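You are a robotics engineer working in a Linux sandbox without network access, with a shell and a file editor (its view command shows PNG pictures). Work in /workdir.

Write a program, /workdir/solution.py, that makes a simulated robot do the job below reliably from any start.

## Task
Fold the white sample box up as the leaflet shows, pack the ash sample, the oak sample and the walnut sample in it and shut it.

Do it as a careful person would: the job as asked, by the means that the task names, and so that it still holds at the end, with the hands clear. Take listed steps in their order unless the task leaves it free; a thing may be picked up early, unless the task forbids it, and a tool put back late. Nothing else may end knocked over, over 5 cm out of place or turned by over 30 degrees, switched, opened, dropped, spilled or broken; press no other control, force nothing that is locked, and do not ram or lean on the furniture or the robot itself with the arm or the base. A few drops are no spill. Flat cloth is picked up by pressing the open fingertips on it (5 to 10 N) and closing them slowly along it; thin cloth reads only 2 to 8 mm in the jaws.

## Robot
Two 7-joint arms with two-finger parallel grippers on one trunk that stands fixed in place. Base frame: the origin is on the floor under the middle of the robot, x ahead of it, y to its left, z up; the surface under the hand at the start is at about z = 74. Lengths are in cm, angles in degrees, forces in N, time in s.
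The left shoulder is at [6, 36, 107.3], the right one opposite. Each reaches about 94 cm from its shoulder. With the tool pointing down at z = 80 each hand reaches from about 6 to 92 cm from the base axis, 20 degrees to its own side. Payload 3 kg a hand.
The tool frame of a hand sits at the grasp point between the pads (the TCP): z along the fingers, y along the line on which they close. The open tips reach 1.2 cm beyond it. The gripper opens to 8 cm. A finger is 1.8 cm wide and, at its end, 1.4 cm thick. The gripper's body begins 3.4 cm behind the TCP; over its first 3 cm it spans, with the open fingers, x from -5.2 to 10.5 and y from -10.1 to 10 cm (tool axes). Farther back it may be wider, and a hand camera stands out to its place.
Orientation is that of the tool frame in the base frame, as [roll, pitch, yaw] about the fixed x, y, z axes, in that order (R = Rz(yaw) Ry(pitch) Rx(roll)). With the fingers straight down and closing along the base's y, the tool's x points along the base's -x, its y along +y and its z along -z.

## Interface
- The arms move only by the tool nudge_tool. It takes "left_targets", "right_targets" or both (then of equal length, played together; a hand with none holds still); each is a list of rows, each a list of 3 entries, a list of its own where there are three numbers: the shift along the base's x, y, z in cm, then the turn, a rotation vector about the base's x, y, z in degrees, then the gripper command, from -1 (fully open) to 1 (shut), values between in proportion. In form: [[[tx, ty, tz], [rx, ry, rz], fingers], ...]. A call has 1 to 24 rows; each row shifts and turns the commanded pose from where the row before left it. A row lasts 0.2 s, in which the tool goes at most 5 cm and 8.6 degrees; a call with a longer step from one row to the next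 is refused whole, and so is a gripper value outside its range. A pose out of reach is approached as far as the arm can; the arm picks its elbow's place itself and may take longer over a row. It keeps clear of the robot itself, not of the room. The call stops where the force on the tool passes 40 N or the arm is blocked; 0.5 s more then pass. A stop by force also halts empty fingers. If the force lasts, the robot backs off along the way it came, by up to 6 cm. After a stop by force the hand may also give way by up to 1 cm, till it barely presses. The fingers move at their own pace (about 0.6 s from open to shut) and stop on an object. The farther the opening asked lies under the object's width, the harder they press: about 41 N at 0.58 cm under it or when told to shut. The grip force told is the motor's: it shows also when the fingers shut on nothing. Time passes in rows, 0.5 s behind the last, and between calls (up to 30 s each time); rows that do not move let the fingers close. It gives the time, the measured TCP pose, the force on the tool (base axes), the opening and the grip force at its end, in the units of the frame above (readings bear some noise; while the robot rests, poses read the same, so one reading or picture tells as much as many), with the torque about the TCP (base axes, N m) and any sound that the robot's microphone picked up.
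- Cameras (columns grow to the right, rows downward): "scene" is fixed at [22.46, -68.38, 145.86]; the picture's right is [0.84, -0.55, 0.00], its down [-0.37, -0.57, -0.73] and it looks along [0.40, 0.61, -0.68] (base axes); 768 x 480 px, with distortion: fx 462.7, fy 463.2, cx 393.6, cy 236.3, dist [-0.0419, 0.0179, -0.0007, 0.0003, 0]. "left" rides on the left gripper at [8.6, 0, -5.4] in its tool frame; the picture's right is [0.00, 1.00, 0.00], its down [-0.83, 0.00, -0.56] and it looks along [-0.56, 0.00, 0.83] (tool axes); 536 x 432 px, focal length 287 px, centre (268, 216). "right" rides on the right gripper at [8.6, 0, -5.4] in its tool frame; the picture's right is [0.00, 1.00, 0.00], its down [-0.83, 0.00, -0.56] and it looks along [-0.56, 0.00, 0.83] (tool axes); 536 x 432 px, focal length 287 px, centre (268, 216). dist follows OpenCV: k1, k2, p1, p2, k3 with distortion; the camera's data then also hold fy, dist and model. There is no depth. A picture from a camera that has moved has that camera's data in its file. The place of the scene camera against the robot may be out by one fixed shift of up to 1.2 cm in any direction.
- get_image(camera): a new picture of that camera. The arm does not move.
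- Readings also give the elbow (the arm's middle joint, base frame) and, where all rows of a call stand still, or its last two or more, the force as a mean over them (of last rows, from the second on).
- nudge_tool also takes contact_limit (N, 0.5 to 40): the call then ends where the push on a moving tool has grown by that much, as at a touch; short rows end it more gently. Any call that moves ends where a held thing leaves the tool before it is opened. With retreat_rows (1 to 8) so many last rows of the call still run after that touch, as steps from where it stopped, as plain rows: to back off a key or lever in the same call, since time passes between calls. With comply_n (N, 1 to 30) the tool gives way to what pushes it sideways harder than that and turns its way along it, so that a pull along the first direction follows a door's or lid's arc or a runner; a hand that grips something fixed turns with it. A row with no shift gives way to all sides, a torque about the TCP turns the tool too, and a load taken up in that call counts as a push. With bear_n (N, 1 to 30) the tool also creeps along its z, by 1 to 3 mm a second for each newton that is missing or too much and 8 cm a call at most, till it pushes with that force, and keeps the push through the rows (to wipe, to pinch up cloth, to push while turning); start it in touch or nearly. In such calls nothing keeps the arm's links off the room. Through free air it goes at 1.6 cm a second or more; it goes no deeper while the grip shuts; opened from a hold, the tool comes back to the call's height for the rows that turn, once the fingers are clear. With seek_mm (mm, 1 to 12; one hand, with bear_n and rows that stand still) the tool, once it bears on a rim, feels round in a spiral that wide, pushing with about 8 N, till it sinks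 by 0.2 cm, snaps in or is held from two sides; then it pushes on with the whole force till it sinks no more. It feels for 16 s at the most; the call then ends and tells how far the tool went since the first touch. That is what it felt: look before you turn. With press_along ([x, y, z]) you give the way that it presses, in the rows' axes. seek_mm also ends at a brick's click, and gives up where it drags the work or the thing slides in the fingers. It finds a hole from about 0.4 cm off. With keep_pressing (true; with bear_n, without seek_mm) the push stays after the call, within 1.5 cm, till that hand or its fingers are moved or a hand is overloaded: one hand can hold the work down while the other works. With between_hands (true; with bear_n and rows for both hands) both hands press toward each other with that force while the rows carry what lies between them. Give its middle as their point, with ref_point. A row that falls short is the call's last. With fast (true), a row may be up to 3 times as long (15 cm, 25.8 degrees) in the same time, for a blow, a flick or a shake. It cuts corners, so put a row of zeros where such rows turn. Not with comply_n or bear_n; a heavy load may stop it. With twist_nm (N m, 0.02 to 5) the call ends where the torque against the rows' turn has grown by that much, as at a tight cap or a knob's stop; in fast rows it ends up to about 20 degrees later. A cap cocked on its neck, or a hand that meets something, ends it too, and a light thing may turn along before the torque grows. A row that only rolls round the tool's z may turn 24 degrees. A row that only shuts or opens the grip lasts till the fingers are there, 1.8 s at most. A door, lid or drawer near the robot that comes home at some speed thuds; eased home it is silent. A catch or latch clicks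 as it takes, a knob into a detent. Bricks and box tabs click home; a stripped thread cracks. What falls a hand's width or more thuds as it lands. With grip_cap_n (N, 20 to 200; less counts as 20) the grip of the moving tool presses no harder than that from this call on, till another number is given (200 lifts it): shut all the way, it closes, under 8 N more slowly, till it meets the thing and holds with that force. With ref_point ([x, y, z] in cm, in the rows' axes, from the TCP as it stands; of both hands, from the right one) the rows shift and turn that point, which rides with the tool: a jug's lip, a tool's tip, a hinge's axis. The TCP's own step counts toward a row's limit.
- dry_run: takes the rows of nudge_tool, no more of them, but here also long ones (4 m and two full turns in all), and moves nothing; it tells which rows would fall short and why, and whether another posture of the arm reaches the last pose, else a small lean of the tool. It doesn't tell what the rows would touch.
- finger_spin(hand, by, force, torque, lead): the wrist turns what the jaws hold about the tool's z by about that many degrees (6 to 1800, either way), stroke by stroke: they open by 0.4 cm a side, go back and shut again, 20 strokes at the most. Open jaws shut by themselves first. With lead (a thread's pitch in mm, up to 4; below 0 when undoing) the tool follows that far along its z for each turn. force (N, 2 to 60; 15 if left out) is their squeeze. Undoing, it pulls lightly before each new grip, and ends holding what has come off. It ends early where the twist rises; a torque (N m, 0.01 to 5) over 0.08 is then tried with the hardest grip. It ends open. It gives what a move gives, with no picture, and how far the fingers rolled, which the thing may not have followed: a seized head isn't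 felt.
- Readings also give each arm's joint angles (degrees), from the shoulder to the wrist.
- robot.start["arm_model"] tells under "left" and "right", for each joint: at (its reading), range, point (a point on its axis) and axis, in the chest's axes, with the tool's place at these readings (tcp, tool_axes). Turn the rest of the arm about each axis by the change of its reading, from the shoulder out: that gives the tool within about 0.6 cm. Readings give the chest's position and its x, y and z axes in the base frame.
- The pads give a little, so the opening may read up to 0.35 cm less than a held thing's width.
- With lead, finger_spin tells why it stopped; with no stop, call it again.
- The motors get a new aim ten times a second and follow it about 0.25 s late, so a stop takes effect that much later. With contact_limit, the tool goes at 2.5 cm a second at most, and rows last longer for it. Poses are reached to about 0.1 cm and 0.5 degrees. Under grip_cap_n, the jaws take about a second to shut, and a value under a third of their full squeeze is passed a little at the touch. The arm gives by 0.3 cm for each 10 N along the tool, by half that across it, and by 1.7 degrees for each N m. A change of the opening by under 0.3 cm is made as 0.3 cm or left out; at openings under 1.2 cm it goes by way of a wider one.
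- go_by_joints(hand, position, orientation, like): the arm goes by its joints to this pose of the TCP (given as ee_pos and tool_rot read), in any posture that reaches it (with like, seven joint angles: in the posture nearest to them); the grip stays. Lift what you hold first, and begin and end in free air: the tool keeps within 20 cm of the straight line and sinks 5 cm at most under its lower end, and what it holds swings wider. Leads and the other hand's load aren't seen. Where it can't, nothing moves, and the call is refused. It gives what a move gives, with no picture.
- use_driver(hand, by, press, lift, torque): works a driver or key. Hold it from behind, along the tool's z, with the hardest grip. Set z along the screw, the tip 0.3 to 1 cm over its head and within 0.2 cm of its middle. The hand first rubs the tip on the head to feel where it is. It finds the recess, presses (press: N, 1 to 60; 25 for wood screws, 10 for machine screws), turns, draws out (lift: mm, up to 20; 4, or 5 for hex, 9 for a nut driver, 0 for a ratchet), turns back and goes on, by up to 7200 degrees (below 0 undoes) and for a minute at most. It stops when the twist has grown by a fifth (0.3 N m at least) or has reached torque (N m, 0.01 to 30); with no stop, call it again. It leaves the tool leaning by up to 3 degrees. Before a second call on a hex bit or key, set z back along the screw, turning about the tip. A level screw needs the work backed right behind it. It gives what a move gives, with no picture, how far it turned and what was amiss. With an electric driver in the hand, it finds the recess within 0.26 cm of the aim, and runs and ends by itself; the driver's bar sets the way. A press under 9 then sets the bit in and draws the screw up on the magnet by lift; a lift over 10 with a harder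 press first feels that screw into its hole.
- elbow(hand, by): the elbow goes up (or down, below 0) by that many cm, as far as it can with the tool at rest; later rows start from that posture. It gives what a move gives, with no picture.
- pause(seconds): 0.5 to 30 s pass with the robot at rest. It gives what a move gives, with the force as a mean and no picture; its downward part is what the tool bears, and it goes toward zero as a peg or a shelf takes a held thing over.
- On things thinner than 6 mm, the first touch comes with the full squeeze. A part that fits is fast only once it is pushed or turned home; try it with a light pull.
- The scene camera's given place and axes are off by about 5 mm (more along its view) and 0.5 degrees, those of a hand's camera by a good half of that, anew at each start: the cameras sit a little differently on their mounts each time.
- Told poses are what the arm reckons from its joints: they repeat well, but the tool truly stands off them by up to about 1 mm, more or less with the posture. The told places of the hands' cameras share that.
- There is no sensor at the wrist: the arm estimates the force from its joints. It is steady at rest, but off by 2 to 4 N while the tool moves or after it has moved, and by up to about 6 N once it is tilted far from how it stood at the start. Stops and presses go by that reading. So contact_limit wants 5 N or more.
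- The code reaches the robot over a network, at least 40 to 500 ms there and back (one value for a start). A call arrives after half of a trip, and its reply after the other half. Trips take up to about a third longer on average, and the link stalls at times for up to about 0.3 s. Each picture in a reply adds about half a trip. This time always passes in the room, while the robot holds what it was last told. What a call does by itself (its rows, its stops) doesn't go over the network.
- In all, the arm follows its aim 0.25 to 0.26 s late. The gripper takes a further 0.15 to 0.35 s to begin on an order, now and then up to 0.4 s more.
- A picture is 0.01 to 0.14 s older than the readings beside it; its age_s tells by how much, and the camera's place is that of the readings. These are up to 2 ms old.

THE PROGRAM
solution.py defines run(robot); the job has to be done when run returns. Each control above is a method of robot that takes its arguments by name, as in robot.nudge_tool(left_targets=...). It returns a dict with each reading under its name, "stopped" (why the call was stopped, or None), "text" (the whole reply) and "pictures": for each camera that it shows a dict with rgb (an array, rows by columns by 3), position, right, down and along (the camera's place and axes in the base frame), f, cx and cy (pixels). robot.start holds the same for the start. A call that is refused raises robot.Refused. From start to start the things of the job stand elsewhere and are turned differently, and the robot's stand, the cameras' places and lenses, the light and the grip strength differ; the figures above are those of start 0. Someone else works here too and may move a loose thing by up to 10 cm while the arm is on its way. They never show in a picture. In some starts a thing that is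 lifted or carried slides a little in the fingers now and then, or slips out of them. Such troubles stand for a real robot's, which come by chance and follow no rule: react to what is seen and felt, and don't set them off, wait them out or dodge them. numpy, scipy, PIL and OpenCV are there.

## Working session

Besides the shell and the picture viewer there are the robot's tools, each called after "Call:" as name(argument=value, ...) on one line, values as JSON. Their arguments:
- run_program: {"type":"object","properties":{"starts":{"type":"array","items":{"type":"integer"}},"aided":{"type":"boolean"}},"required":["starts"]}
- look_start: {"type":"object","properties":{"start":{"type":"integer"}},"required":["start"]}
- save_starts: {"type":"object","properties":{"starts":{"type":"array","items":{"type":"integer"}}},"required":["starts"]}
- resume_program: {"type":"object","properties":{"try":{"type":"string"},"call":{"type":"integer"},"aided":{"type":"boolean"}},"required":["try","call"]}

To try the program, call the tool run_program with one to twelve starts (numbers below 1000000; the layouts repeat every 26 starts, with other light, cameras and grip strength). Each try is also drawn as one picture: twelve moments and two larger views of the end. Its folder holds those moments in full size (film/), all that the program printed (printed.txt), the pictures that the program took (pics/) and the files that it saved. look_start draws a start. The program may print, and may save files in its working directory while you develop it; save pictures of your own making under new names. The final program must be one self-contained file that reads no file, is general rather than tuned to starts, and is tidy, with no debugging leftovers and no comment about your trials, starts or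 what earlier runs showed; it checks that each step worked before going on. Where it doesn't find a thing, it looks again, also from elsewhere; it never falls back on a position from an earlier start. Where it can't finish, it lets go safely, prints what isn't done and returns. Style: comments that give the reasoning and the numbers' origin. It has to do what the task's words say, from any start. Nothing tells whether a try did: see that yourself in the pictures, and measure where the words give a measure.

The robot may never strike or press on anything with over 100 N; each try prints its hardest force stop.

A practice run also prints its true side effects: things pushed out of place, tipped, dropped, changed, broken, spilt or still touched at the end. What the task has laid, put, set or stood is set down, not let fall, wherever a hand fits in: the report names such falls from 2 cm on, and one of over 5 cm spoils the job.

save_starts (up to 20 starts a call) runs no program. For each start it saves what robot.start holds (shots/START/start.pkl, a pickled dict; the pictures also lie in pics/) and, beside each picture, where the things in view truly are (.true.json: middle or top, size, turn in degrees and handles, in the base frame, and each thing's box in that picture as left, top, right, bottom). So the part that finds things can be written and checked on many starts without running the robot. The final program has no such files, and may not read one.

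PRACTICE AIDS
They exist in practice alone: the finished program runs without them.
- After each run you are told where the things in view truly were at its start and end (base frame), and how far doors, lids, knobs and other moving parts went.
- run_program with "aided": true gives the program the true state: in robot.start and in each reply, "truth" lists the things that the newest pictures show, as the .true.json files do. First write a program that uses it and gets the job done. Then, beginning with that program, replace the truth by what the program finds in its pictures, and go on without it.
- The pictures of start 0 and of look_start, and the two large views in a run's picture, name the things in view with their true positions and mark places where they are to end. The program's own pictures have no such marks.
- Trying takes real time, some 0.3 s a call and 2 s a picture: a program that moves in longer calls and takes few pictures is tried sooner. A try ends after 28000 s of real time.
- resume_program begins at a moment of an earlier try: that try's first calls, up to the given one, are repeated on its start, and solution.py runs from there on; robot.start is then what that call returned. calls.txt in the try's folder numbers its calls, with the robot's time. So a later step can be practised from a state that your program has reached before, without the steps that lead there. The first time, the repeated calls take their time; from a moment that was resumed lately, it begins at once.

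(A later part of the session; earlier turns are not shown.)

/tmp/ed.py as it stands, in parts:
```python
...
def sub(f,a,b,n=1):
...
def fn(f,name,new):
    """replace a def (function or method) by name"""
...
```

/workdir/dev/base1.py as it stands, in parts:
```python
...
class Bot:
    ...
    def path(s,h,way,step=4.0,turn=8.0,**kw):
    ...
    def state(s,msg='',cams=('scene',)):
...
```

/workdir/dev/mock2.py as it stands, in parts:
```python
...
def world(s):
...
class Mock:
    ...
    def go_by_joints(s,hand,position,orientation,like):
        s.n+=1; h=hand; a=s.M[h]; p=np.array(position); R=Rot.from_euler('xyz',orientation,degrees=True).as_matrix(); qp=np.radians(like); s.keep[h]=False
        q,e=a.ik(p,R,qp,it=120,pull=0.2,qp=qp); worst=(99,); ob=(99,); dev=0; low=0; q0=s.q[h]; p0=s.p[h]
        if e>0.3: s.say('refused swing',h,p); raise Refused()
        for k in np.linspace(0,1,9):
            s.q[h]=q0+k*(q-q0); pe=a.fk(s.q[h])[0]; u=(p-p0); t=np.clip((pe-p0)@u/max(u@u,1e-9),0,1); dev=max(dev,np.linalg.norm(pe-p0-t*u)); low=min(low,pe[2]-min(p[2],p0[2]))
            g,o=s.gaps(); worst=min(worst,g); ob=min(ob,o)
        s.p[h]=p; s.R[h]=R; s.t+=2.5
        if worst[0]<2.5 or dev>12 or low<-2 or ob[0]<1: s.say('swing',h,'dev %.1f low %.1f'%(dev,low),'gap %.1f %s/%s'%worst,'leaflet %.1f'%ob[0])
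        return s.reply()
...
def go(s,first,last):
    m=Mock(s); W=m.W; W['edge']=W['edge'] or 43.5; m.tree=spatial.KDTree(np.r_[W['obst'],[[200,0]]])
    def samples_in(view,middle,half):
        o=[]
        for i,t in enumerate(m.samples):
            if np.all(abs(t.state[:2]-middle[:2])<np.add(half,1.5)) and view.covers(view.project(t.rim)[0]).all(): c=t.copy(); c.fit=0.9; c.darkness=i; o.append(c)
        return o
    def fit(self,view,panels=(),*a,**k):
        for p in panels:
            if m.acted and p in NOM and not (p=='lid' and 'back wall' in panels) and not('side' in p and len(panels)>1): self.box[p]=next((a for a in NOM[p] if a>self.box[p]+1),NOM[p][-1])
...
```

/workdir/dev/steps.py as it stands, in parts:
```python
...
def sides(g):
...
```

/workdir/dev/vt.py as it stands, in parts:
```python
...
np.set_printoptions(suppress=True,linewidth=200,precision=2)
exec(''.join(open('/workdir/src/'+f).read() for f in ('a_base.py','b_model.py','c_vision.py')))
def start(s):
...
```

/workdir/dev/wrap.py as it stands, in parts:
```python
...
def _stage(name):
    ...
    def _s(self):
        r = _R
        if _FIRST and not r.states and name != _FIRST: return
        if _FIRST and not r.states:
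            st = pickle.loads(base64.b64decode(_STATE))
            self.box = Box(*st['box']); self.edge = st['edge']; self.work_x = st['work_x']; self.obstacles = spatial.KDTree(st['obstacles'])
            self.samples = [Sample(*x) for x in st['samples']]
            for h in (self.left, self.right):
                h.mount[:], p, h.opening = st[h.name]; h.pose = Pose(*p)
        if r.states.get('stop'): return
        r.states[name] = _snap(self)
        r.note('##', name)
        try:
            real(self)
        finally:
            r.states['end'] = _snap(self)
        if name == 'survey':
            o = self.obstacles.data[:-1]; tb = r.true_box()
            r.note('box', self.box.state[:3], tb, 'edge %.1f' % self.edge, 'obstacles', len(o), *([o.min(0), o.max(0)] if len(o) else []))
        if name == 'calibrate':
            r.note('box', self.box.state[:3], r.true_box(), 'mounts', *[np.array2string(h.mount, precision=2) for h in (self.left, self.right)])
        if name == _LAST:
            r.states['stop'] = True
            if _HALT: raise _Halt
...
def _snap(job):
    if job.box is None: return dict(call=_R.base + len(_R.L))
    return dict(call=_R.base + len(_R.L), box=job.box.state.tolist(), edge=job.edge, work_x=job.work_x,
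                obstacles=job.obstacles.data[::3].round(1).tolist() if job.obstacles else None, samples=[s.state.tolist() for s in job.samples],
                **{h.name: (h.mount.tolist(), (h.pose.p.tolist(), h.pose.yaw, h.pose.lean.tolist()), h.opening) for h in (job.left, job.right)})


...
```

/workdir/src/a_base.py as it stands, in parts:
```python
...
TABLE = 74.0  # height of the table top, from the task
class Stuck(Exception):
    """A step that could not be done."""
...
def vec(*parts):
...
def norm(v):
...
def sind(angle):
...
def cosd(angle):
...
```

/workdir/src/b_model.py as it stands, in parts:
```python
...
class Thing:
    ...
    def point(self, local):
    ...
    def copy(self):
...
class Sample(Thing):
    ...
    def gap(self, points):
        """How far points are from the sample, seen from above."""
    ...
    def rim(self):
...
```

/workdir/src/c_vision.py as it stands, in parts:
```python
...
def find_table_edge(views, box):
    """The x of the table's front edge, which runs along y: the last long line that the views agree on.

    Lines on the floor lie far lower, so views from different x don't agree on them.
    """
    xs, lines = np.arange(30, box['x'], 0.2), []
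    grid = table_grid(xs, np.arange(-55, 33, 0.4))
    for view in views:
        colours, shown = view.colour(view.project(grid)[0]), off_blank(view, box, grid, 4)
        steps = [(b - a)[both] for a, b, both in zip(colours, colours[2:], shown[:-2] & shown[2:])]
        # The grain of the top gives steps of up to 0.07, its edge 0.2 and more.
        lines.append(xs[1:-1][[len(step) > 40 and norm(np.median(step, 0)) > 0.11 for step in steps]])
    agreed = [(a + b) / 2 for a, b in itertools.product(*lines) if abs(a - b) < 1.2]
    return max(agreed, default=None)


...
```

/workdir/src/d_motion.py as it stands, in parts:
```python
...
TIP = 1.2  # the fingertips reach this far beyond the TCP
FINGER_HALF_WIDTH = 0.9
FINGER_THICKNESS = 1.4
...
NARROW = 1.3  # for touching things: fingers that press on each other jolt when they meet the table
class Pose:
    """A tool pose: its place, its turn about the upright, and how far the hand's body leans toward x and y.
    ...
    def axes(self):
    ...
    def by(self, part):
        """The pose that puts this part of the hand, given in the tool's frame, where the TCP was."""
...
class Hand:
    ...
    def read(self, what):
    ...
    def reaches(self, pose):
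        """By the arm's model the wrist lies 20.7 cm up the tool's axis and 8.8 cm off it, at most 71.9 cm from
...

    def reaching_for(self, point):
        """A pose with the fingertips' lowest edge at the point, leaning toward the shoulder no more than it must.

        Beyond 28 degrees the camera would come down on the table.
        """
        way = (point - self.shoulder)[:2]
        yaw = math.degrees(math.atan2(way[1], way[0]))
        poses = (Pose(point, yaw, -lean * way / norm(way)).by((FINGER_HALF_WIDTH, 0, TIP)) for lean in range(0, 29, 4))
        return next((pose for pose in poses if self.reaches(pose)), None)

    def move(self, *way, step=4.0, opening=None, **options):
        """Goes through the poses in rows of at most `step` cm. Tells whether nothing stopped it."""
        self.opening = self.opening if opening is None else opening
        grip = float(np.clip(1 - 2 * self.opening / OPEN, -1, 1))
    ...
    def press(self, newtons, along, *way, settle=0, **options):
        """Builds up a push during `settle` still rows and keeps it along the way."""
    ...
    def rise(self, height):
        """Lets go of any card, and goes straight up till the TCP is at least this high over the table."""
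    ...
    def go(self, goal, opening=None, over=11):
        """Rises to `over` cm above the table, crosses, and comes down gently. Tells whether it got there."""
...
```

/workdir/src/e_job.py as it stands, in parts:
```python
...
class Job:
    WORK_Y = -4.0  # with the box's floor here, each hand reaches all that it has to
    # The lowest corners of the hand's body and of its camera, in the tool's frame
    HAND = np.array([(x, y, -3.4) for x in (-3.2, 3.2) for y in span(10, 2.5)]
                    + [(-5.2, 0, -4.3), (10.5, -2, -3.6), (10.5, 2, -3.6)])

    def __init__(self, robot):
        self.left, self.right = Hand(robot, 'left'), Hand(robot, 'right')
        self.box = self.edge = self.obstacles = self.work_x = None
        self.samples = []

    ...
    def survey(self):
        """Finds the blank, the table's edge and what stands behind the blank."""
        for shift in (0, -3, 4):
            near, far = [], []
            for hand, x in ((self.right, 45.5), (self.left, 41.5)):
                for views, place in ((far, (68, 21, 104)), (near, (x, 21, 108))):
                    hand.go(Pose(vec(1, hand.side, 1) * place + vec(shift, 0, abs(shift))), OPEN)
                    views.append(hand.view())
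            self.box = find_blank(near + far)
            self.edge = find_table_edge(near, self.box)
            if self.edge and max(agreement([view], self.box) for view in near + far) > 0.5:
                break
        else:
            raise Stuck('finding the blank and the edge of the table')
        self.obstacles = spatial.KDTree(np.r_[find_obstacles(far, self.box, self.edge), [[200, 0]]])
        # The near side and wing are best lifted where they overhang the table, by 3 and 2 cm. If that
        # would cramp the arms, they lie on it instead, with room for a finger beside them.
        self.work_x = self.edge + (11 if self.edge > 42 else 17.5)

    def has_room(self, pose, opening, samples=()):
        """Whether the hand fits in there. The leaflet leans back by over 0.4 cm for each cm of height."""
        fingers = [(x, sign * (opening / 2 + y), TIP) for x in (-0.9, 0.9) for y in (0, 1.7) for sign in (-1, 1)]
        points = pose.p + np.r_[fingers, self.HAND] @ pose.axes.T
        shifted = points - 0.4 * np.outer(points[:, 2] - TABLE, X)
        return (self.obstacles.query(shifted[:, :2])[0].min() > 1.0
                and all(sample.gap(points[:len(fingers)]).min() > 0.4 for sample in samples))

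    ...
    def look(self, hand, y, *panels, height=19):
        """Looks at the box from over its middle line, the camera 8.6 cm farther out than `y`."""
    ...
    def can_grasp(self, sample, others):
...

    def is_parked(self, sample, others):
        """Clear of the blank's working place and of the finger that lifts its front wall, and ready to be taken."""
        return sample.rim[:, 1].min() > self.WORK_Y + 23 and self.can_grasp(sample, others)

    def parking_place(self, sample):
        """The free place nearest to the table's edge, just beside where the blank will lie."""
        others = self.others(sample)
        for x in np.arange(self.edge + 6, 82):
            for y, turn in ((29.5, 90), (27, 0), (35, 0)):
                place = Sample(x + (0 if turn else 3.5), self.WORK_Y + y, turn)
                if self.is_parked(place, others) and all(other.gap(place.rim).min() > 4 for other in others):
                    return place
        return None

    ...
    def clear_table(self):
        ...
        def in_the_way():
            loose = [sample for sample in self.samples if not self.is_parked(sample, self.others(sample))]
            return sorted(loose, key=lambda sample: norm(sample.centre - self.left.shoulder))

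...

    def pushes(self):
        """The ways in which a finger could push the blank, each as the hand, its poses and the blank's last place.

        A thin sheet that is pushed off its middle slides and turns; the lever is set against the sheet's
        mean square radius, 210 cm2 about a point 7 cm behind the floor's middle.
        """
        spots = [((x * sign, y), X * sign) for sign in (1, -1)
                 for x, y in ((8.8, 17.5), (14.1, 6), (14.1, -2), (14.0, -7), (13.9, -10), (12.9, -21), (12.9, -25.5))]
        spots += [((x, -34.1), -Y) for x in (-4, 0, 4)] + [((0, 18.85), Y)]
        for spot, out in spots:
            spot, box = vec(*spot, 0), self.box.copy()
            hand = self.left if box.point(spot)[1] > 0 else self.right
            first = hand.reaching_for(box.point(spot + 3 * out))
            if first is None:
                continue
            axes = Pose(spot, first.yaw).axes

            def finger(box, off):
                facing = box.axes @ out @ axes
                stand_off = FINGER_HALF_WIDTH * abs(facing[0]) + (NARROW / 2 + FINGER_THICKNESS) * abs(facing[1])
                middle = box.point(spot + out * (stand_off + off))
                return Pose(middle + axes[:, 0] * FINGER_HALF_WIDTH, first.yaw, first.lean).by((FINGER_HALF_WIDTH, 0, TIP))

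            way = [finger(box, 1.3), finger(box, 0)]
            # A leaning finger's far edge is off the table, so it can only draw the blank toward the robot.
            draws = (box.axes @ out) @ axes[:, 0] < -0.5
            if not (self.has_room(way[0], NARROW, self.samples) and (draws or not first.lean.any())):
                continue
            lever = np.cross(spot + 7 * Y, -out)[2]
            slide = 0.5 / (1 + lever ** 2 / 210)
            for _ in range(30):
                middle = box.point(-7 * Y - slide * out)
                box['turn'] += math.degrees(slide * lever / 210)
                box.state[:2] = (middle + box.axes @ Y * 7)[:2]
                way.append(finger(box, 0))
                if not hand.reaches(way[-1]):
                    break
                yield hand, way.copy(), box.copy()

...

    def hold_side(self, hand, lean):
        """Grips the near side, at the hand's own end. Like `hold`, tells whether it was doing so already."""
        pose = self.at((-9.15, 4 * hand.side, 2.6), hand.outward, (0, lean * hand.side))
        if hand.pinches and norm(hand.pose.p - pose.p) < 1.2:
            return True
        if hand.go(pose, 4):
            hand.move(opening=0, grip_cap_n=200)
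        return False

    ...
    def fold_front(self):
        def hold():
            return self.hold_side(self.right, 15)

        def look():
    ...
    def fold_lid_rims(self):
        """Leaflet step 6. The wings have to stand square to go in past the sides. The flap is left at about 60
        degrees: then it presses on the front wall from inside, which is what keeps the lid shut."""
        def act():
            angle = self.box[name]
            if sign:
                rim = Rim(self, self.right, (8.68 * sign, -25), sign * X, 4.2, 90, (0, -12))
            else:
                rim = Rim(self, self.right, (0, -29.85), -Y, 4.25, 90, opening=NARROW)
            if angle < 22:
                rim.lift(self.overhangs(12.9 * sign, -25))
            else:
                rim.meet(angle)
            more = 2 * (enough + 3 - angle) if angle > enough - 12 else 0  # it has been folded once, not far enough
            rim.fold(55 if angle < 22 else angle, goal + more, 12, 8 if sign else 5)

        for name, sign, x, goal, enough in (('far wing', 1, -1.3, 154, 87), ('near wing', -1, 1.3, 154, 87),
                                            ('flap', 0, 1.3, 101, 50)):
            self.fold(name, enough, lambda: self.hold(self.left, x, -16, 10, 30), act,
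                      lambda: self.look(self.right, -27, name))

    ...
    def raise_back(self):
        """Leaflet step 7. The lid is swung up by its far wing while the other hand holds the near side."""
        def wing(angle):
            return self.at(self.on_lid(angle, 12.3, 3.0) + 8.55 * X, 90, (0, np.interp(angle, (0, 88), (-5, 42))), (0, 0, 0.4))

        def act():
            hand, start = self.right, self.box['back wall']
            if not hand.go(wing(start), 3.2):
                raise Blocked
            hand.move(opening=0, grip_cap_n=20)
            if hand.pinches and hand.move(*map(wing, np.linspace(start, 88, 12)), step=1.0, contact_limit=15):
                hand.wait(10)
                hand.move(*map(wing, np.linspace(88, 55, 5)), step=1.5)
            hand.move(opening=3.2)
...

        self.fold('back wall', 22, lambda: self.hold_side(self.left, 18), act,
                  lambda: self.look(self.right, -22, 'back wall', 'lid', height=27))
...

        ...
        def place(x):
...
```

View /workdir/v/a.png

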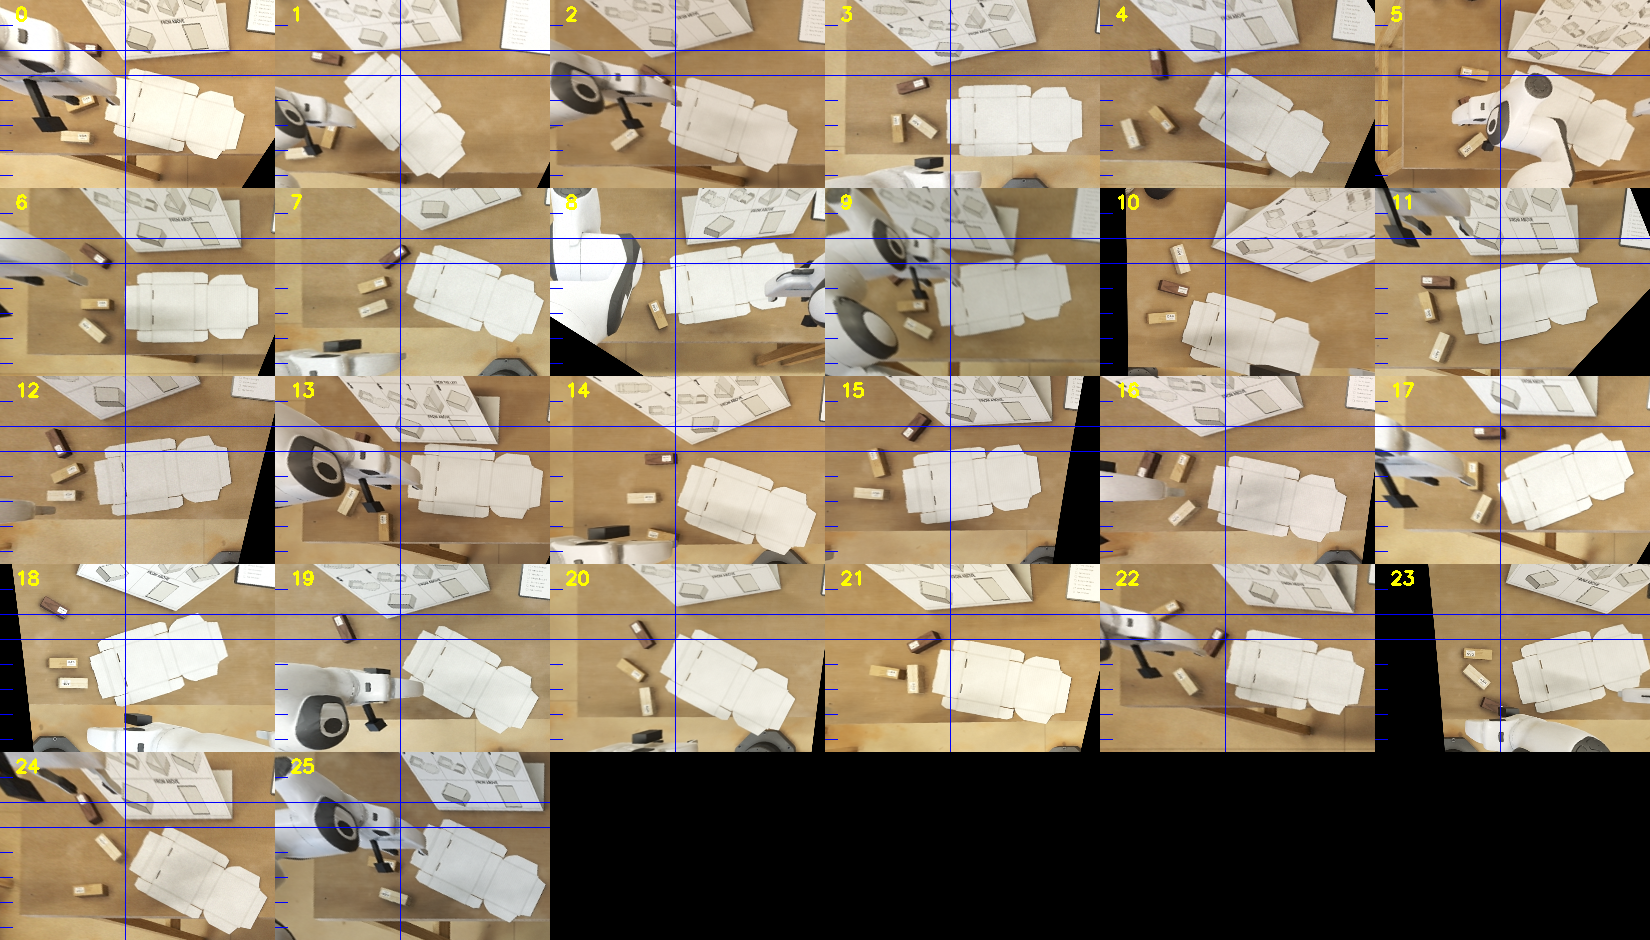

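```bash
cd /workdir && cat > /tmp/q.py <<'E'
import sys; sys.path.insert(0,'/workdir/dev'); from mock2 import *
L={0:(86.5,0,89,-42),1:(86,14,90,-26),2:(87,0,95,-38),3:(84,6,94,-34),4:(83,-3,94,-40),5:(86,-4,80,-44),6:(85,-4,86,-46),7:(93,-8,105,-45),8:(88,-4,89,-48),9:(85,8,83,-36),10:(87,5,77.5,-35),11:(84,12,83,-30),12:(93,10,105,-25),13:(84,3,83,-39),14:(83,-8,97,-45),15:(89,0,92,-41),16:(86,10,97,-30),17:(93,-2,94,-45),18:(103,15,91,-22),19:(88,5,98,-35),20:(93,0,100,-40),21:(91,8,94,-33),22:(96,-8,91,-51),23:(99,-5,90,-44),24:(83,-1,83,-42),25:(87,-8,86,-50)}
for s in range(26):
    W=world(s); W['edge']=W['edge'] or {4:44,5:44,11:39,16:44}[s]; a,b=np.array(L[s],float).reshape(2,2); d=(b-a)/norm(b-a); n=vec(-d[1],d[0])
    W['obst']=np.array([a+d*u+n*v for u in np.arange(0,norm(b-a),0.7) for v in np.arange(0,12,1.5)]); pickle.dump(W,open(f'shots/{s}/world.pkl','wb'))
E
python3 /tmp/q.py; export OMP_NUM_THREADS=1 OPENBLAS_NUM_THREADS=1; (time python3 dev/mock2.py 'range(0,13)' place_blank > /tmp/m1.txt 2>&1) 2>&1 | grep real & python3 dev/mock2.py 'range(13,26)' place_blank > /tmp/m2.txt 2>&1; wait; cat /tmp/m1.txt /tmp/m2.txt | cut -c1-200 | head -150
```

```text
real	0m36.662s
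layout 0 edge 49.0 [ 65.9 -13.1 -14. ]
    1 survey:751>go:612 swing right dev 9.4 low -8.0 gap 22.2 hand/hand leaflet 25.6
    done bbdbppp 125 calls 182 s [59.7 -3.7  0.6] [[55.0, 26.0], [64.0, 26.0], [73.0, 26.0]]
layout 1 edge 39.1 [ 66.2  -1.2 -47. ]
    1 survey:751>go:612 swing right dev 9.3 low -9.1 gap 18.6 hand/hand leaflet 27.2
    56 clear_table:945>find_samples:831>go:612 swing left dev 3.9 low -2.7 gap 41.3 hand/hand leaflet 27.3
    STUCK moving the blank within reach
    done bbpppppppppppppppp 307 calls 469 s [56.7 -0.1  0. ] [[46.0, 34.0], [56.0, 23.0], [68.0, 31.0]]
layout 2 edge 43.8 [ 61.4 -13.2 -18. ]
    2 survey:751>go:612 swing right dev 9.1 low -8.1 gap 29.3 hand/hand leaflet 28.6
    done bbbpp 104 calls 148 s [54.4 -4.  -0.3] [[50.0, 26.0], [59.0, 26.0], [68.0, 26.0]]
layout 3 edge 49.2 [ 62.6 -19.1   1. ]
    1 survey:751>go:612 swing right dev 9.9 low -8.8 gap 26.1 hand/hand leaflet 28.1
    done bbbpp 96 calls 140 s [60.2 -4.1 -1. ] [[64.0, 26.0], [55.0, 26.0], [76.0, 31.0]]
layout 4 edge 44.0 [ 62.4  -9.8 -30. ]
    1 survey:751>go:612 swing right dev 9.2 low -7.7 gap 22.4 hand/hand leaflet 23.8
    done bpp 74 calls 109 s [55.4 -4.   0. ] [[54.0, 34.0], [54.0, 23.0], [81.0, 24.0]]
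layout 5 edge 44.0 [ 67.9 -18.3 -24. ]
    2 survey:751>go:612 swing right dev 10.5 low -8.5 gap 27.6 hand/hand leaflet 21.2
    85 clear_table:945>find_samples:831>go:612 swing left dev 3.6 low -2.6 gap 41.3 hand/hand leaflet 31.1
    done bbdbpppppp 176 calls 275 s [55.2 -2.7  0.5] [[50.0, 26.0], [68.0, 23.0], [62.0, 31.0]]
layout 6 edge 43.6 [ 62.7 -19.    0. ]
    1 survey:751>go:612 swing right dev 10.1 low -8.7 gap 17.2 hand/hand leaflet 23.6
    done bbdbpp 115 calls 170 s [54.7 -4.   0. ] [[50.0, 26.0], [59.0, 26.0], [68.0, 26.0]]
layout 7 edge 53.7 [ 69.6 -23.3 -20. ]
    2 survey:751>go:612 swing right dev 9.9 low -7.8 gap 20.0 hand/hand leaflet 33.2
    done bbdbpppp 128 calls 194 s [64.7 -4.2 -0.1] [[60.0, 26.0], [69.0, 26.0], [80.0, 31.0]]
layout 8 edge 49.3 [ 71.3 -13.1   9. ]
    2 survey:751>go:612 swing right dev 9.5 low -8.1 gap 31.3 hand/hand leaflet 26.1
    done bdbpppp 129 calls 202 s [60.6 -3.5  0.1] [[66.0, 25.0], [55.0, 26.0], [75.0, 26.0]]
layout 9 edge 44.0 [ 68.7 -14.1  10. ]
    2 survey:751>go:612 swing right dev 9.5 low -7.9 gap 29.0 hand/hand leaflet 21.9
    done bbbppppp 150 calls 228 s [54.7 -4.   0.5] [[50.0, 26.0], [61.0, 31.0], [73.0, 23.0]]
layout 10 edge 39.0 [ 52.4  -2.3 -16. ]
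    2 survey:751>go:612 swing right dev 8.9 low -8.1 gap 19.5 hand/hand leaflet 18.5
    done bbpp 94 calls 135 s [56.2 -2.6 -0.2] [[70.0, 31.0], [59.0, 27.0], [45.0, 26.0]]
layout 11 edge 39.0 [64.1 -5.2 13. ]
    1 survey:751>go:612 swing right dev 9.1 low -9.0 gap 24.8 hand/hand leaflet 21.6
    49 clear_table:945>find_samples:831>go:612 swing left dev 4.3 low -3.3 gap 41.3 hand/hand leaflet 19.3
    STUCK moving the blank within reach
    done bbpppppppppppppppp 256 calls 391 s [56.4 -1.8 -0.2] [[45.0, 26.0], [62.0, 25.0], [76.0, 31.0]]
layout 12 edge 54.5 [70.9 -8.8  8. ]
    1 survey:751>go:612 swing right dev 8.4 low -8.1 gap 26.7 hand/hand leaflet 37.8
    STUCK finding the samples
    done bbddd 96 calls 140 s [70.9 -8.8  8. ] [[70.0, 15.0], [67.0, 22.0], [75.0, 24.0]]
layout 13 edge 44.0 [ 68.7 -22.4  -5. ]
    2 survey:751>go:612 swing right dev 10.0 low -8.1 gap 21.0 hand/hand leaflet 21.8
    done bbbpppppp 164 calls 251 s [54.6 -4.5  0.8] [[65.0, 23.0], [53.0, 31.0], [77.0, 31.0]]
layout 14 edge 44.4 [ 61.2 -22.4 -20. ]
    1 survey:751>go:612 swing right dev 10.1 low -8.8 gap 18.0 hand/hand leaflet 25.1
    done bbdbppp 125 calls 189 s [55.6 -3.7 -0.2] [[62.0, 31.0], [50.0, 26.0], [74.0, 23.0]]
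layout 15 edge 49.0 [67.1 -4.6  7. ]
    1 survey:751>go:612 swing right dev 9.7 low -8.4 gap 25.5 hand/hand leaflet 28.0
    done dbp 65 calls 98 s [59.8 -5.1  0.3] [[64.0, 26.0], [76.0, 24.0], [55.0, 26.0]]
layout 16 edge 44.0 [ 62.7 -13.7 -12. ]
    2 survey:751>go:612 swing right dev 8.4 low -8.1 gap 30.9 hand/hand leaflet 30.5
    done bbppp 99 calls 144 s [55.  -4.1 -0.3] [[50.0, 26.0], [59.0, 26.0], [75.0, 29.0]]
layout 17 edge 49.3 [ 66.1 -19.1  21. ]
    1 survey:751>go:612 swing right dev 10.0 low -8.8 gap 23.3 hand/hand leaflet 30.4
    done bbdbpp 114 calls 170 s [59.9 -5.5  1.5] [[55.0, 26.0], [64.0, 26.0], [76.0, 31.0]]
layout 18 edge 54.0 [70.2 -5.5 17. ]
    1 survey:751>go:612 swing right dev 9.7 low -8.3 gap 14.2 hand/hand leaflet 28.5
    83 place_blank:1015>push_blank:1001 low 0.1
    84 place_blank:1015>push_blank:1003 low 0.1
    85 place_blank:1015>push_blank:1004 low 0.1
    86 place_blank:1015>push_blank:1006 low 0.4
    done bdpppp 106 calls 162 s [64.9 -4.  -0.9] [[60.0, 26.0], [70.0, 26.0], [79.0, 27.0]]
layout 19 edge 49.4 [ 67.7 -22.8 -29. ]
    1 survey:751>go:612 swing right dev 10.4 low -8.9 gap 21.4 hand/hand leaflet 31.0
    done bdbbppp 122 calls 188 s [60.3 -3.8 -1. ] [[79.0, 31.0], [55.0, 26.0], [64.0, 26.0]]
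layout 20 edge 49.0 [ 65.9 -14.5 -28. ]
    2 survey:751>go:612 swing right dev 9.6 low -7.6 gap 27.6 hand/hand leaflet 33.3
    56 clear_table:945>find_samples:831>go:612 swing left dev 3.5 low -2.3 gap 43.1 hand/hand leaflet 39.0
    done bbdbppp 127 calls 193 s [59.7 -4.2 -0. ] [[55.0, 26.0], [66.0, 31.0], [78.0, 23.0]]
layout 21 edge 49.4 [ 65.9 -15.5 -11. ]
    1 survey:751>go:612 swing right dev 9.4 low -9.1 gap 19.8 hand/hand leaflet 30.3
    done bbdbpp 115 calls 169 s [60.4 -4.4  1.2] [[64.0, 26.0], [55.0, 26.0], [76.0, 31.0]]
layout 22 edge 54.1 [ 68.2 -22.3 -11. ]
    2 survey:751>go:612 swing right dev 8.8 low -8.0 gap 24.0 hand/hand leaflet 30.7
    done bdbdbppp 140 calls 210 s [65.1 -4.1 -0.4] [[60.0, 26.0], [81.0, 31.0], [69.0, 26.0]]
layout 23 edge 49.0 [ 68. -24.  14.]
    2 survey:751>go:612 swing right dev 9.6 low -8.2 gap 17.9 hand/hand leaflet 30.4
    done bbbpppp 119 calls 180 s [60.  -4.6  0.6] [[64.0, 26.0], [73.0, 26.0], [55.0, 26.0]]
layout 24 edge 44.4 [ 61.1 -23.8 -27. ]
    2 survey:751>go:612 swing right dev 10.6 low -8.7 gap 20.2 hand/hand leaflet 21.1
    87 clear_table:945>find_samples:831>go:612 swing left dev 5.3 low -4.2 gap 42.0 hand/hand leaflet 29.6
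    done bbdbpppp 144 calls 222 s [55.2 -4.   0.7] [[59.0, 26.0], [50.0, 26.0], [71.0, 31.0]]
layout 25 edge 44.0 [ 65.9 -24.8 -26. ]
    2 survey:751>go:612 swing right dev 10.3 low -8.3 gap 19.8 hand/hand leaflet 24.5
    done bbdbpppp 142 calls 215 s [55.3 -4.1 -1.1] [[50.0, 26.0], [59.0, 26.0], [68.0, 26.0]]
```

```bash
cd /workdir && cat > /tmp/e1.py <<'E'
exec(open('/workdir/dev/ed.py').read())
J='e_job.py'; M='d_motion.py'; V='c_vision.py'
fn(M,'reaching_for','''
    def reaching_for(self, point):
        """The poses in reach that set the fingertips down at the point, the most upright first.

        They lean toward the shoulder, with the camera on either side, and stand on the tips' nearer edge.
        """
        way = (point - self.shoulder) * (1, 1, 0)
        way, yaw = way / norm(way), math.degrees(math.atan2(way[1], way[0]))
        for lean, (turn, sign) in itertools.product(range(0, 33, 4), ((0, 1), (2 * self.outward, -1))):
            pose = Pose(point - FINGER_HALF_WIDTH * way, yaw + turn, -lean * way).by((sign * FINGER_HALF_WIDTH, 0, TIP))
            if self.reaches(pose):
                yield pose
''')
fn(J,'has_room','''
    def has_room(self, pose, opening, samples):
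        """Whether the hand fits in there. The leaflet leans back by over 0.4 cm for each cm of height."""
        fingers = [(x, sign * (opening / 2 + y), TIP) for x in (-0.9, 0.9) for y in (0, 1.7) for sign in (-1, 1)]
        points = pose.p + np.r_[fingers, self.HAND] @ pose.axes.T
        heights = points[:, 2] - TABLE
        return (heights[len(fingers):].min() > 1.0
                and self.obstacles.query((points - 0.4 * np.outer(heights, X))[:, :2])[0].min() > 1.0
                and all(np.all(sample.gap(points[heights < 2.5]) > 0.4) for sample in samples))
''')
fn(J,'is_parked','''
    def is_parked(self, sample):
        """Clear of the blank's working place and of the finger that lifts its front wall."""
        return sample.rim[:, 1].min() > self.WORK_Y + 23
''')
sub(J,"if self.is_parked(place, others) and all(","if self.can_grasp(place, others) and all(")
sub(J,"if not self.is_parked(sample, self.others(sample))]","if not self.is_parked(sample)]")
fn(J,'drag','''
    def way_out(self, sample):
        """The shortest slide that brings a sample to where it can be taken, even if it lags by a third."""
        others = self.others(sample)
        for length, angle in itertools.product(range(4, 19, 2), (165, 180, 150, 195, 135, 210, 120, 90, 240, 270)):
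            way = length * vec(cosd(angle), sind(angle), 0)
            early, late, end = (Sample(*sample.state + share * way) for share in (1 / 3, 2 / 3, 1))
            on_table = end['x'] > self.edge + 6 and end['y'] < max(31, sample['y'])
            if (on_table and self.can_grasp(late, others) and self.can_grasp(end, others)
                    and all(other.gap(early.rim).min() > 0.3 for other in others)):
                return way
        return -6 * X  # it will shove another one along

    def drag(self, sample):
        """Slides a sample that can't be taken where it lies, with the fingertips pressed on its top."""
        hand, way = self.left, self.way_out(sample)
        spots = sample.point([(x, 0, Sample.SIZE[2]) for x in (0, 2, -2, 4, -4)])
        poses = [pose for spot in spots for pose in hand.reaching_for(spot)
                 if self.has_room(pose, NARROW, self.others(sample))]
        if not poses:
            raise Stuck('reaching a sample')
        if hand.go(poses[0] + 1.2 * Z, NARROW) and not hand.move(poses[0] + -0.6 * Z, step=0.2, contact_limit=5):
            hand.press(7, -Z, hand.pose + way, settle=3, step=0.8)
        hand.rise(11)
''')
fn(J,'pushes','''
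    def pushes(self):
        """The ways in which a finger could push the blank, each as the hand, its poses and the blank's last place.

        A thin sheet that is pushed off its middle slides and turns; the lever is set against the sheet's
        mean square radius, 210 cm2 about a point 7 cm behind the floor's middle.
        """
        spots = [((x * sign, y), X * sign) for sign in (1, -1)
                 for x, y in ((8.8, 17.5), (14.1, 6), (14.1, -2), (14.0, -7), (13.9, -10), (12.9, -21), (12.9, -25.5))]
        spots += [((x, -34.1), -Y) for x in (-4, 0, 4)] + [((-12, 14.2), Y), ((0, 18.85), Y), ((12, 14.2), Y)]
        for spot, out in spots:
            spot, box = vec(*spot, 0), self.box.copy()
            hand = self.left if box.point(spot)[1] > 0 else self.right
            reach = (box.point(spot) - hand.shoulder) * (1, 1, 0)
            reach /= norm(reach)

            def finger(off):
                """The middle of the two fingertips, whose narrow side is turned toward the shoulder."""
                facing = box.axes @ out
                half = FINGER_HALF_WIDTH * abs(facing @ reach) + (NARROW / 2 + FINGER_THICKNESS) * norm(np.cross(facing, reach))
                return box.point(spot + out * (half + off))

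            start = finger(1.3)
            first = next((pose for pose in hand.reaching_for(start) if self.has_room(pose, NARROW, self.samples)), None)
            # A leaning finger's far edge is off the table, so it can only draw the blank toward the robot.
            if first is None or first.lean.any() and box.axes @ out @ reach < 0.5:
                continue
            way, lever = [first, first + (finger(0) - start)], np.cross(spot + 7 * Y, -out)[2]
            slide = 0.5 / (1 + lever ** 2 / 210)
            for _ in range(30):
                middle = box.point(-7 * Y - slide * out)
                box['turn'] += math.degrees(slide * lever / 210)
                box.state[:2] = (middle + box.axes @ Y * 7)[:2]
                way.append(first + (finger(0) - start))
                if not hand.reaches(way[-1]):
                    break
                yield hand, way.copy(), box.copy()
''')
E
python3 /tmp/e1.py; sed -i "s/or low<-2 or ob\[0\]<1: s.say/or min(p[2],p0[2])+low<83 or ob[0]<1: s.say/" dev/mock2.py; export OMP_NUM_THREADS=1 OPENBLAS_NUM_THREADS=1; python3 dev/mock2.py 'range(0,13)' place_blank > /tmp/m1.txt 2>&1 & python3 dev/mock2.py 'range(13,26)' place_blank > /tmp/m2.txt 2>&1; wait; cat /tmp/m1.txt /tmp/m2.txt | cut -c1-200 | awk '/^layout/{printf "%s %s e%s:",$1,$2,$4; next}{print}'
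```

```text
layout 0 e49.0:    done bbdbppp 125 calls 182 s [59.7 -3.7  0.6] [[55.0, 26.0], [64.0, 26.0], [73.0, 26.0]]
layout 1 e39.1:    done bbpppp 120 calls 184 s [56.5 -4.  -0.3] [[46.0, 34.0], [56.0, 23.0], [68.0, 31.0]]
layout 2 e43.8:    done bbbpp 104 calls 148 s [54.4 -4.  -0.3] [[50.0, 26.0], [59.0, 26.0], [68.0, 26.0]]
layout 3 e49.2:    done bbbpp 96 calls 140 s [60.2 -4.1 -1. ] [[64.0, 26.0], [55.0, 26.0], [76.0, 31.0]]
layout 4 e44.0:    done bpp 74 calls 109 s [55.4 -4.   0. ] [[54.0, 34.0], [54.0, 23.0], [81.0, 24.0]]
layout 5 e44.0:    done bbdbpppp 142 calls 213 s [54.9 -4.4  1. ] [[50.0, 26.0], [68.0, 23.0], [62.0, 31.0]]
layout 6 e43.6:    done bbdbpp 118 calls 172 s [54.7 -4.   0. ] [[50.0, 26.0], [59.0, 26.0], [68.0, 26.0]]
layout 7 e53.7:    13 survey:753>go:614 swing left dev 21.5 low -19.9 gap 20.1 hand/hand leaflet 38.1
    done bbdbpppp 128 calls 194 s [64.7 -4.2 -0.1] [[60.0, 26.0], [69.0, 26.0], [80.0, 31.0]]
layout 8 e49.3:    done bdbpppp 132 calls 200 s [60.6 -3.5  0.1] [[67.0, 25.0], [55.0, 26.0], [79.0, 23.0]]
layout 9 e44.0:    done bbbpppp 139 calls 209 s [55.3 -3.9  0.8] [[50.0, 26.0], [61.0, 31.0], [73.0, 23.0]]
layout 10 e39.0:    done bbpp 94 calls 135 s [56.2 -2.6 -0.2] [[70.0, 31.0], [59.0, 27.0], [45.0, 26.0]]
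layout 11 e39.0:    done bbpppp 115 calls 175 s [56.2 -3.4  2. ] [[45.0, 26.0], [62.0, 25.0], [76.0, 31.0]]
layout 12 e54.5:    done bbppp 95 calls 137 s [65.4 -3.9 -0.1] [[60.0, 26.0], [69.0, 26.0], [84.0, 24.0]]
layout 13 e44.0:    done bbbppppp 153 calls 232 s [55.  -4.5  0.5] [[65.0, 23.0], [53.0, 31.0], [77.0, 31.0]]
layout 14 e44.4:    done bbdbppp 125 calls 186 s [55.6 -3.7 -0.2] [[62.0, 31.0], [50.0, 26.0], [74.0, 23.0]]
layout 15 e49.0:    done dbp 65 calls 98 s [59.8 -5.1  0.3] [[64.0, 26.0], [76.0, 24.0], [55.0, 26.0]]
layout 16 e44.0:    done bbppp 99 calls 144 s [55.  -4.1 -0.3] [[50.0, 26.0], [59.0, 26.0], [75.0, 29.0]]
layout 17 e49.3:    done bbdbpp 114 calls 170 s [59.9 -5.5  1.5] [[55.0, 26.0], [64.0, 26.0], [76.0, 31.0]]
layout 18 e54.0:    done bppp 85 calls 124 s [65.2 -4.1  0.4] [[60.0, 26.0], [70.0, 26.0], [92.0, 29.0]]
layout 19 e49.4:    done bdbbppp 128 calls 192 s [60.3 -3.8 -1. ] [[79.0, 31.0], [55.0, 26.0], [64.0, 26.0]]
layout 20 e49.0:    done bbdbppp 127 calls 190 s [59.7 -4.2 -0. ] [[55.0, 26.0], [66.0, 31.0], [78.0, 23.0]]
layout 21 e49.4:    done bbdbpp 115 calls 167 s [60.4 -4.4  1.2] [[64.0, 26.0], [55.0, 26.0], [76.0, 31.0]]
layout 22 e54.1:    done bdbdbppp 140 calls 208 s [65.1 -4.1 -0.4] [[60.0, 26.0], [81.0, 31.0], [69.0, 26.0]]
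layout 23 e49.0:    done bbbpppp 119 calls 180 s [60.  -4.6  0.6] [[64.0, 26.0], [73.0, 26.0], [55.0, 26.0]]
layout 24 e44.4:    done bbdbppppp 155 calls 237 s [55.6 -4.4 -0.2] [[59.0, 26.0], [50.0, 26.0], [71.0, 31.0]]
layout 25 e44.0:    done bbdbpppp 142 calls 215 s [55.3 -4.1 -1.1] [[50.0, 26.0], [59.0, 26.0], [68.0, 26.0]]
```

```bash
cd /workdir && export OMP_NUM_THREADS=1 OPENBLAS_NUM_THREADS=1; python3 dev/mock2.py '(10,2)' > /tmp/m1.txt 2>&1 & python3 dev/mock2.py '(0,18)' > /tmp/m2.txt 2>&1; wait; cat /tmp/m1.txt /tmp/m2.txt | cut -c1-200 | head -120
```

```text
layout 10 edge 39.0 [ 52.4  -2.3 -16. ]
    268 fold_front:1156>raise_front:1115 gap 0.9 hand/link7
    278 fold_front:1157>roll_over:1132 gap 1.2 hand/hand
    279 fold_front:1157>roll_over:1134 gap 1.2 hand/hand
    282 fold_front:1157>roll_over:1135>rise:589 gap 1.2 hand/hand
    283 fold_front:1157>roll_over:1135>rise:591 gap 1.4 hand/hand
    288 fold_front:1157>look:1154>look:799>go:612>rise:591 gap 1.2 hand/hand
    292 fold_lid_rims:1177>hold:1038>go:614 swing left dev 1.2 low 0.0 gap -5.7 link7/link7 leaflet 22.7
    293 fold_lid_rims:1177>hold:1038>go:615 gap -3.8 hand/cam
    294 fold_lid_rims:1177>hold:1038>go:617 gap -7.2 link6/link7
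    295 fold_lid_rims:1177>hold:1039 gap -5.9 link6/link7
    296 fold_lid_rims:1177>hold:1040 gap -5.4 link6/hand
    297 fold_lid_rims:1177>look:799>go:612>rise:591 gap -5.7 link6/hand
    298 fold_lid_rims:1177>look:799>go:614 swing right dev 2.1 low -0.0 gap -5.9 link6/hand leaflet 17.5
    done bbpppppprbbbc 515 calls 922 s [56.2 -2.6 -0.2] 
layout 2 edge 43.8 [ 61.4 -13.2 -18. ]
    270 fold_front:1156>raise_front:1115 gap 0.9 hand/link7
    280 fold_front:1157>roll_over:1132 gap 1.2 hand/hand
    281 fold_front:1157>roll_over:1134 gap 1.2 hand/hand
    284 fold_front:1157>roll_over:1135>rise:589 gap 1.2 hand/hand
    285 fold_front:1157>roll_over:1135>rise:591 gap 1.4 hand/hand
    290 fold_front:1157>look:1154>look:799>go:612>rise:591 gap 1.2 hand/hand
    294 fold_lid_rims:1177>hold:1038>go:614 swing left dev 1.3 low 0.0 gap -5.7 link7/link7 leaflet 28.7
    295 fold_lid_rims:1177>hold:1038>go:615 gap -3.8 hand/cam
    296 fold_lid_rims:1177>hold:1038>go:617 gap -7.4 link6/link7
    297 fold_lid_rims:1177>hold:1039 gap -5.9 link6/link7
    298 fold_lid_rims:1177>hold:1040 gap -5.3 link6/hand
    299 fold_lid_rims:1177>look:799>go:612>rise:591 gap -5.8 link6/hand
    300 fold_lid_rims:1177>look:799>go:614 swing right dev 2.2 low -0.0 gap -5.9 link6/hand leaflet 27.6
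    done bbbpppppprbbbc 506 calls 909 s [54.4 -4.  -0.3] 
layout 0 edge 49.0 [ 65.9 -13.1 -14. ]
    291 fold_front:1156>raise_front:1115 gap 0.9 hand/link7
    301 fold_front:1157>roll_over:1132 gap 1.2 hand/hand
    302 fold_front:1157>roll_over:1134 gap 1.2 hand/hand
    305 fold_front:1157>roll_over:1135>rise:589 gap 1.2 hand/hand
    306 fold_front:1157>roll_over:1135>rise:591 gap 1.4 hand/hand
    311 fold_front:1157>look:1154>look:799>go:612>rise:591 gap 1.2 hand/hand
    315 fold_lid_rims:1177>hold:1038>go:614 swing left dev 1.4 low 0.0 gap -5.6 link7/link7 leaflet 23.3
    316 fold_lid_rims:1177>hold:1038>go:615 gap -3.8 hand/cam
    317 fold_lid_rims:1177>hold:1038>go:617 gap -6.9 link6/link7
    318 fold_lid_rims:1177>hold:1039 gap -5.7 link6/link7
    319 fold_lid_rims:1177>hold:1040 gap -5.5 link6/hand
    320 fold_lid_rims:1177>look:799>go:612>rise:591 gap -5.5 link6/hand
    321 fold_lid_rims:1177>look:799>go:614 swing right dev 2.0 low -0.0 gap -6.0 link6/hand leaflet 20.0
    done bbdbppppppprbbbc 527 calls 943 s [59.7 -3.7  0.6] 
layout 18 edge 54.0 [70.2 -5.5 17. ]
    251 fold_front:1156>raise_front:1115 gap 0.9 hand/link7
    261 fold_front:1157>roll_over:1132 gap 1.2 hand/hand
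    262 fold_front:1157>roll_over:1134 gap 1.2 hand/hand
    265 fold_front:1157>roll_over:1135>rise:589 gap 1.2 hand/hand
    266 fold_front:1157>roll_over:1135>rise:591 gap 1.4 hand/hand
    271 fold_front:1157>look:1154>look:799>go:612>rise:591 gap 1.2 hand/hand
    275 fold_lid_rims:1177>hold:1038>go:614 swing left dev 1.5 low -0.0 gap -5.6 link7/link7 leaflet 23.5
    276 fold_lid_rims:1177>hold:1038>go:615 gap -3.8 link6/link6
    277 fold_lid_rims:1177>hold:1038>go:617 gap -6.4 link6/link7
    278 fold_lid_rims:1177>hold:1039 gap -6.5 link6/hand
    279 fold_lid_rims:1177>hold:1040 gap -6.5 link6/hand
    280 fold_lid_rims:1177>look:799>go:612>rise:591 gap -5.5 link6/hand
    281 fold_lid_rims:1177>look:799>go:614 swing right dev 1.8 low -0.0 gap -6.1 link6/hand leaflet 18.4
    310 fold_lid_rims:1177>hold:1038>go:617 l stretched q4=29
    311 fold_lid_rims:1177>hold:1039 l unreachable by 0.6 q=[ 39.  87.   8.  23.   0.  63. -50.]
    312 fold_lid_rims:1177>hold:1040 l unreachable by 0.6 q=[ 39.  87.   8.  23.   0.  63. -50.]
    353 raise_back:1205>hold_side:1048>go:612>rise:591 l stretched q4=22
    354 raise_back:1205>hold_side:1048>go:614 swing left dev 18.0 low -11.2 gap 3.6 link7/block leaflet 14.2
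    done bppppppprbbdbc 512 calls 921 s [65.2 -4.1  0.4] 
```

```bash
cd /workdir && grep -h "pinch(g,R" runs/02[5-9]*/solution.py runs/030*/solution.py | sort | uniq -c; cat > /tmp/e1.py <<'E'
exec(open('/workdir/dev/ed.py').read())
J='e_job.py'; M='d_motion.py'; V='c_vision.py'
sub(J,"    WORK_Y = -4.0  # with the box's floor here, each hand reaches all that it has to\n","")
sub(J,'self.WORK_Y','self.work_y',0)
sub(J,'self.work_x = None','self.work_x = self.work_y = None')
sub(J,"""        self.work_x = self.edge + (11 if self.edge > 42 else 17.5)""","""        self.work_x = self.edge + (10.8 if self.edge > 41 else 17.5)
        self.work_y = np.interp(self.work_x, (58, 65), (-4, 0))  # the left hand has to reach across to the lid""")
sub(J,"((29.5, 90), (27, 0), (35, 0))","((29.5, 90), (27, 0))")
sub(J,"""    def hold_side(self, hand, lean):""","""    def hold_side(self, hand, y, lean):""")
sub(J,"(-9.15, 4 * hand.side, 2.6)","(-9.15, y, 2.6)")
sub(J,"self.hold_side(self.right, 15)","self.hold_side(self.right, -5, 20)")
sub(J,"self.hold_side(self.left, 18)","self.hold_side(self.left, 4, 18)")
sub(J,"""        for name, sign, x, goal, enough in""","""        self.look(self.right, -27)
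        for name, sign, x, goal, enough in""")
sub(V,"""        lines.append(xs[1:-1][[len(step) > 40 and norm(np.median(step, 0)) > 0.11 for step in steps]])""",
"""        steps = np.array([norm(np.median(step, 0)) if len(step) > 40 else 0 for step in steps])
        lines.append(xs[1:-1][(steps > 0.11) & (steps == ndimage.maximum_filter(steps, 5))])""")
E
python3 /tmp/e1.py; sed -i "s/self.work_x = st\['work_x'\];/self.work_x, self.work_y = st['work'];/; s/work_x=job.work_x,/work=(job.work_x, job.work_y),/" dev/wrap.py
sed -i "s/W\['edge'\]=W\['edge'\] or 43.5;/W['edge']=38.5+5*round((W['edge']-38.5)\/5);/" dev/mock2.py
export OMP_NUM_THREADS=1 OPENBLAS_NUM_THREADS=1; python3 dev/mock2.py '(10,2,12,7)' > /tmp/m1.txt 2>&1 & python3 dev/mock2.py '(0,18,22,1)' > /tmp/m2.txt 2>&1; wait; cat /tmp/m1.txt /tmp/m2.txt | cut -c1-200 | head -120
```

```text
layout 10 edge 38.5 [ 52.4  -2.3 -16. ]
    done bbpppppprbbbc 506 calls 907 s [55.9 -2.6  0.6] 
layout 2 edge 43.5 [ 61.4 -13.2 -18. ]
    done bbbpppppprbbbc 508 calls 910 s [54.4 -4.  -0.3] 
layout 12 edge 53.5 [70.9 -8.8  8. ]
    done bbdbppppppprbbbc 535 calls 952 s [64.2 -0.4 -0. ] 
layout 7 edge 53.5 [ 69.6 -23.3 -20. ]
    13 survey:753>go:615 swing left dev 21.5 low -19.9 gap 20.1 hand/hand leaflet 38.1
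    done bbdbpppppppprbbbc 533 calls 959 s [64.1 -0.   1.8] 
layout 0 edge 48.5 [ 65.9 -13.1 -14. ]
    done bbdbppppppprbbbc 534 calls 953 s [59.2 -3.8 -0.4] 
layout 18 edge 53.5 [70.2 -5.5 17. ]
    383 raise_back:1207>act:1201 r stretched q4=22
    385 raise_back:1207>act:1203 r unreachable by 31.0 q=[ 31.  99.   9.   6. -41. 127. -87.] gap -1.7 link7/link6
    386 raise_back:1207>act:1204 r unreachable by 31.0 q=[ 31.  99.   9.   6. -41. 127. -87.] gap 1.1 link7/link6
    387 raise_back:1207>act:1205 r unreachable by 35.7 q=[ 32.  99.   9.   6. -42. 132. -87.] gap -0.4 link7/link6
    388 raise_back:1207>look:800>go:613>rise:592 r unreachable by 40.4 q=[ 32.  99.   8.   6. -44. 136. -90.] gap -0.3 link7/link6
    389 raise_back:1207>look:800>go:615 swing right dev 28.4 low -26.8 gap -0.1 link7/link6 leaflet 9.0
    done bbppppppprbbdbc 528 calls 938 s [64.4  0.2 -0. ] 
layout 22 edge 53.5 [ 68.2 -22.3 -11. ]
    done bdbdbppppppprbbbc 545 calls 973 s [64.   0.   1.9] 
layout 1 edge 38.5 [ 66.2  -1.2 -47. ]
    done bbpppppppprbbbc 541 calls 966 s [55.9 -3.3 -1.3] 
```

```bash
cd /workdir && cat > /tmp/e1.py <<'E'
exec(open('/workdir/dev/ed.py').read())
J='e_job.py'
sub(J,"""    def hold_side(self, hand, y, lean):
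        \"\"\"Grips the near side, at the hand's own end. Like""","""    def hold_side(self, hand, x, y, lean):
        \"\"\"Grips one of the sides. Like""")
sub(J,"(-9.15, y, 2.6)","(x, y, 2.6)")
sub(J,"self.hold_side(self.right, -5, 20)","self.hold_side(self.right, -9.15, -5, 20)")
sub(J,"self.hold_side(self.left, 4, 18)","self.hold_side(self.left, -9.15 * sign, 4, 18)")
sub(J,"+ 8.55 * X, 90,","+ 8.55 * sign * X, 90,")
sub(J,'''"""Leaflet step 7. The lid is swung up by its far wing while the other hand holds the near side."""
''','''"""Leaflet step 7. The lid is swung up by one wing while the other hand holds the opposite side."""
        sign = 1 if self.box['x'] < 61 else -1  # the far wing leaves more room between the arms, if it's in reach

''')
E
python3 /tmp/e1.py
export OMP_NUM_THREADS=1 OPENBLAS_NUM_THREADS=1; python3 dev/mock2.py '(12,3)' > /tmp/m1.txt 2>&1 & python3 dev/mock2.py '(18,15)' > /tmp/m2.txt 2>&1; wait; cat /tmp/m1.txt /tmp/m2.txt | cut -c1-200 | head -120; python3 src/mk.py dev
```

```text
layout 12 edge 53.5 [70.9 -8.8  8. ]
    done bbdbppppppprbbbc 535 calls 952 s [64.2 -0.4 -0. ] 
layout 3 edge 48.5 [ 62.6 -19.1   1. ]
    done bbbpppppprbbbc 500 calls 902 s [59.3 -4.2  1. ] 
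layout 18 edge 53.5 [70.2 -5.5 17. ]
    done bbppppppprbbdbc 528 calls 938 s [64.4  0.2 -0. ] 
layout 15 edge 48.5 [67.1 -4.6  7. ]
    done dbpppppprbbbc 480 calls 878 s [59.4 -3.1 -0.1] 
```

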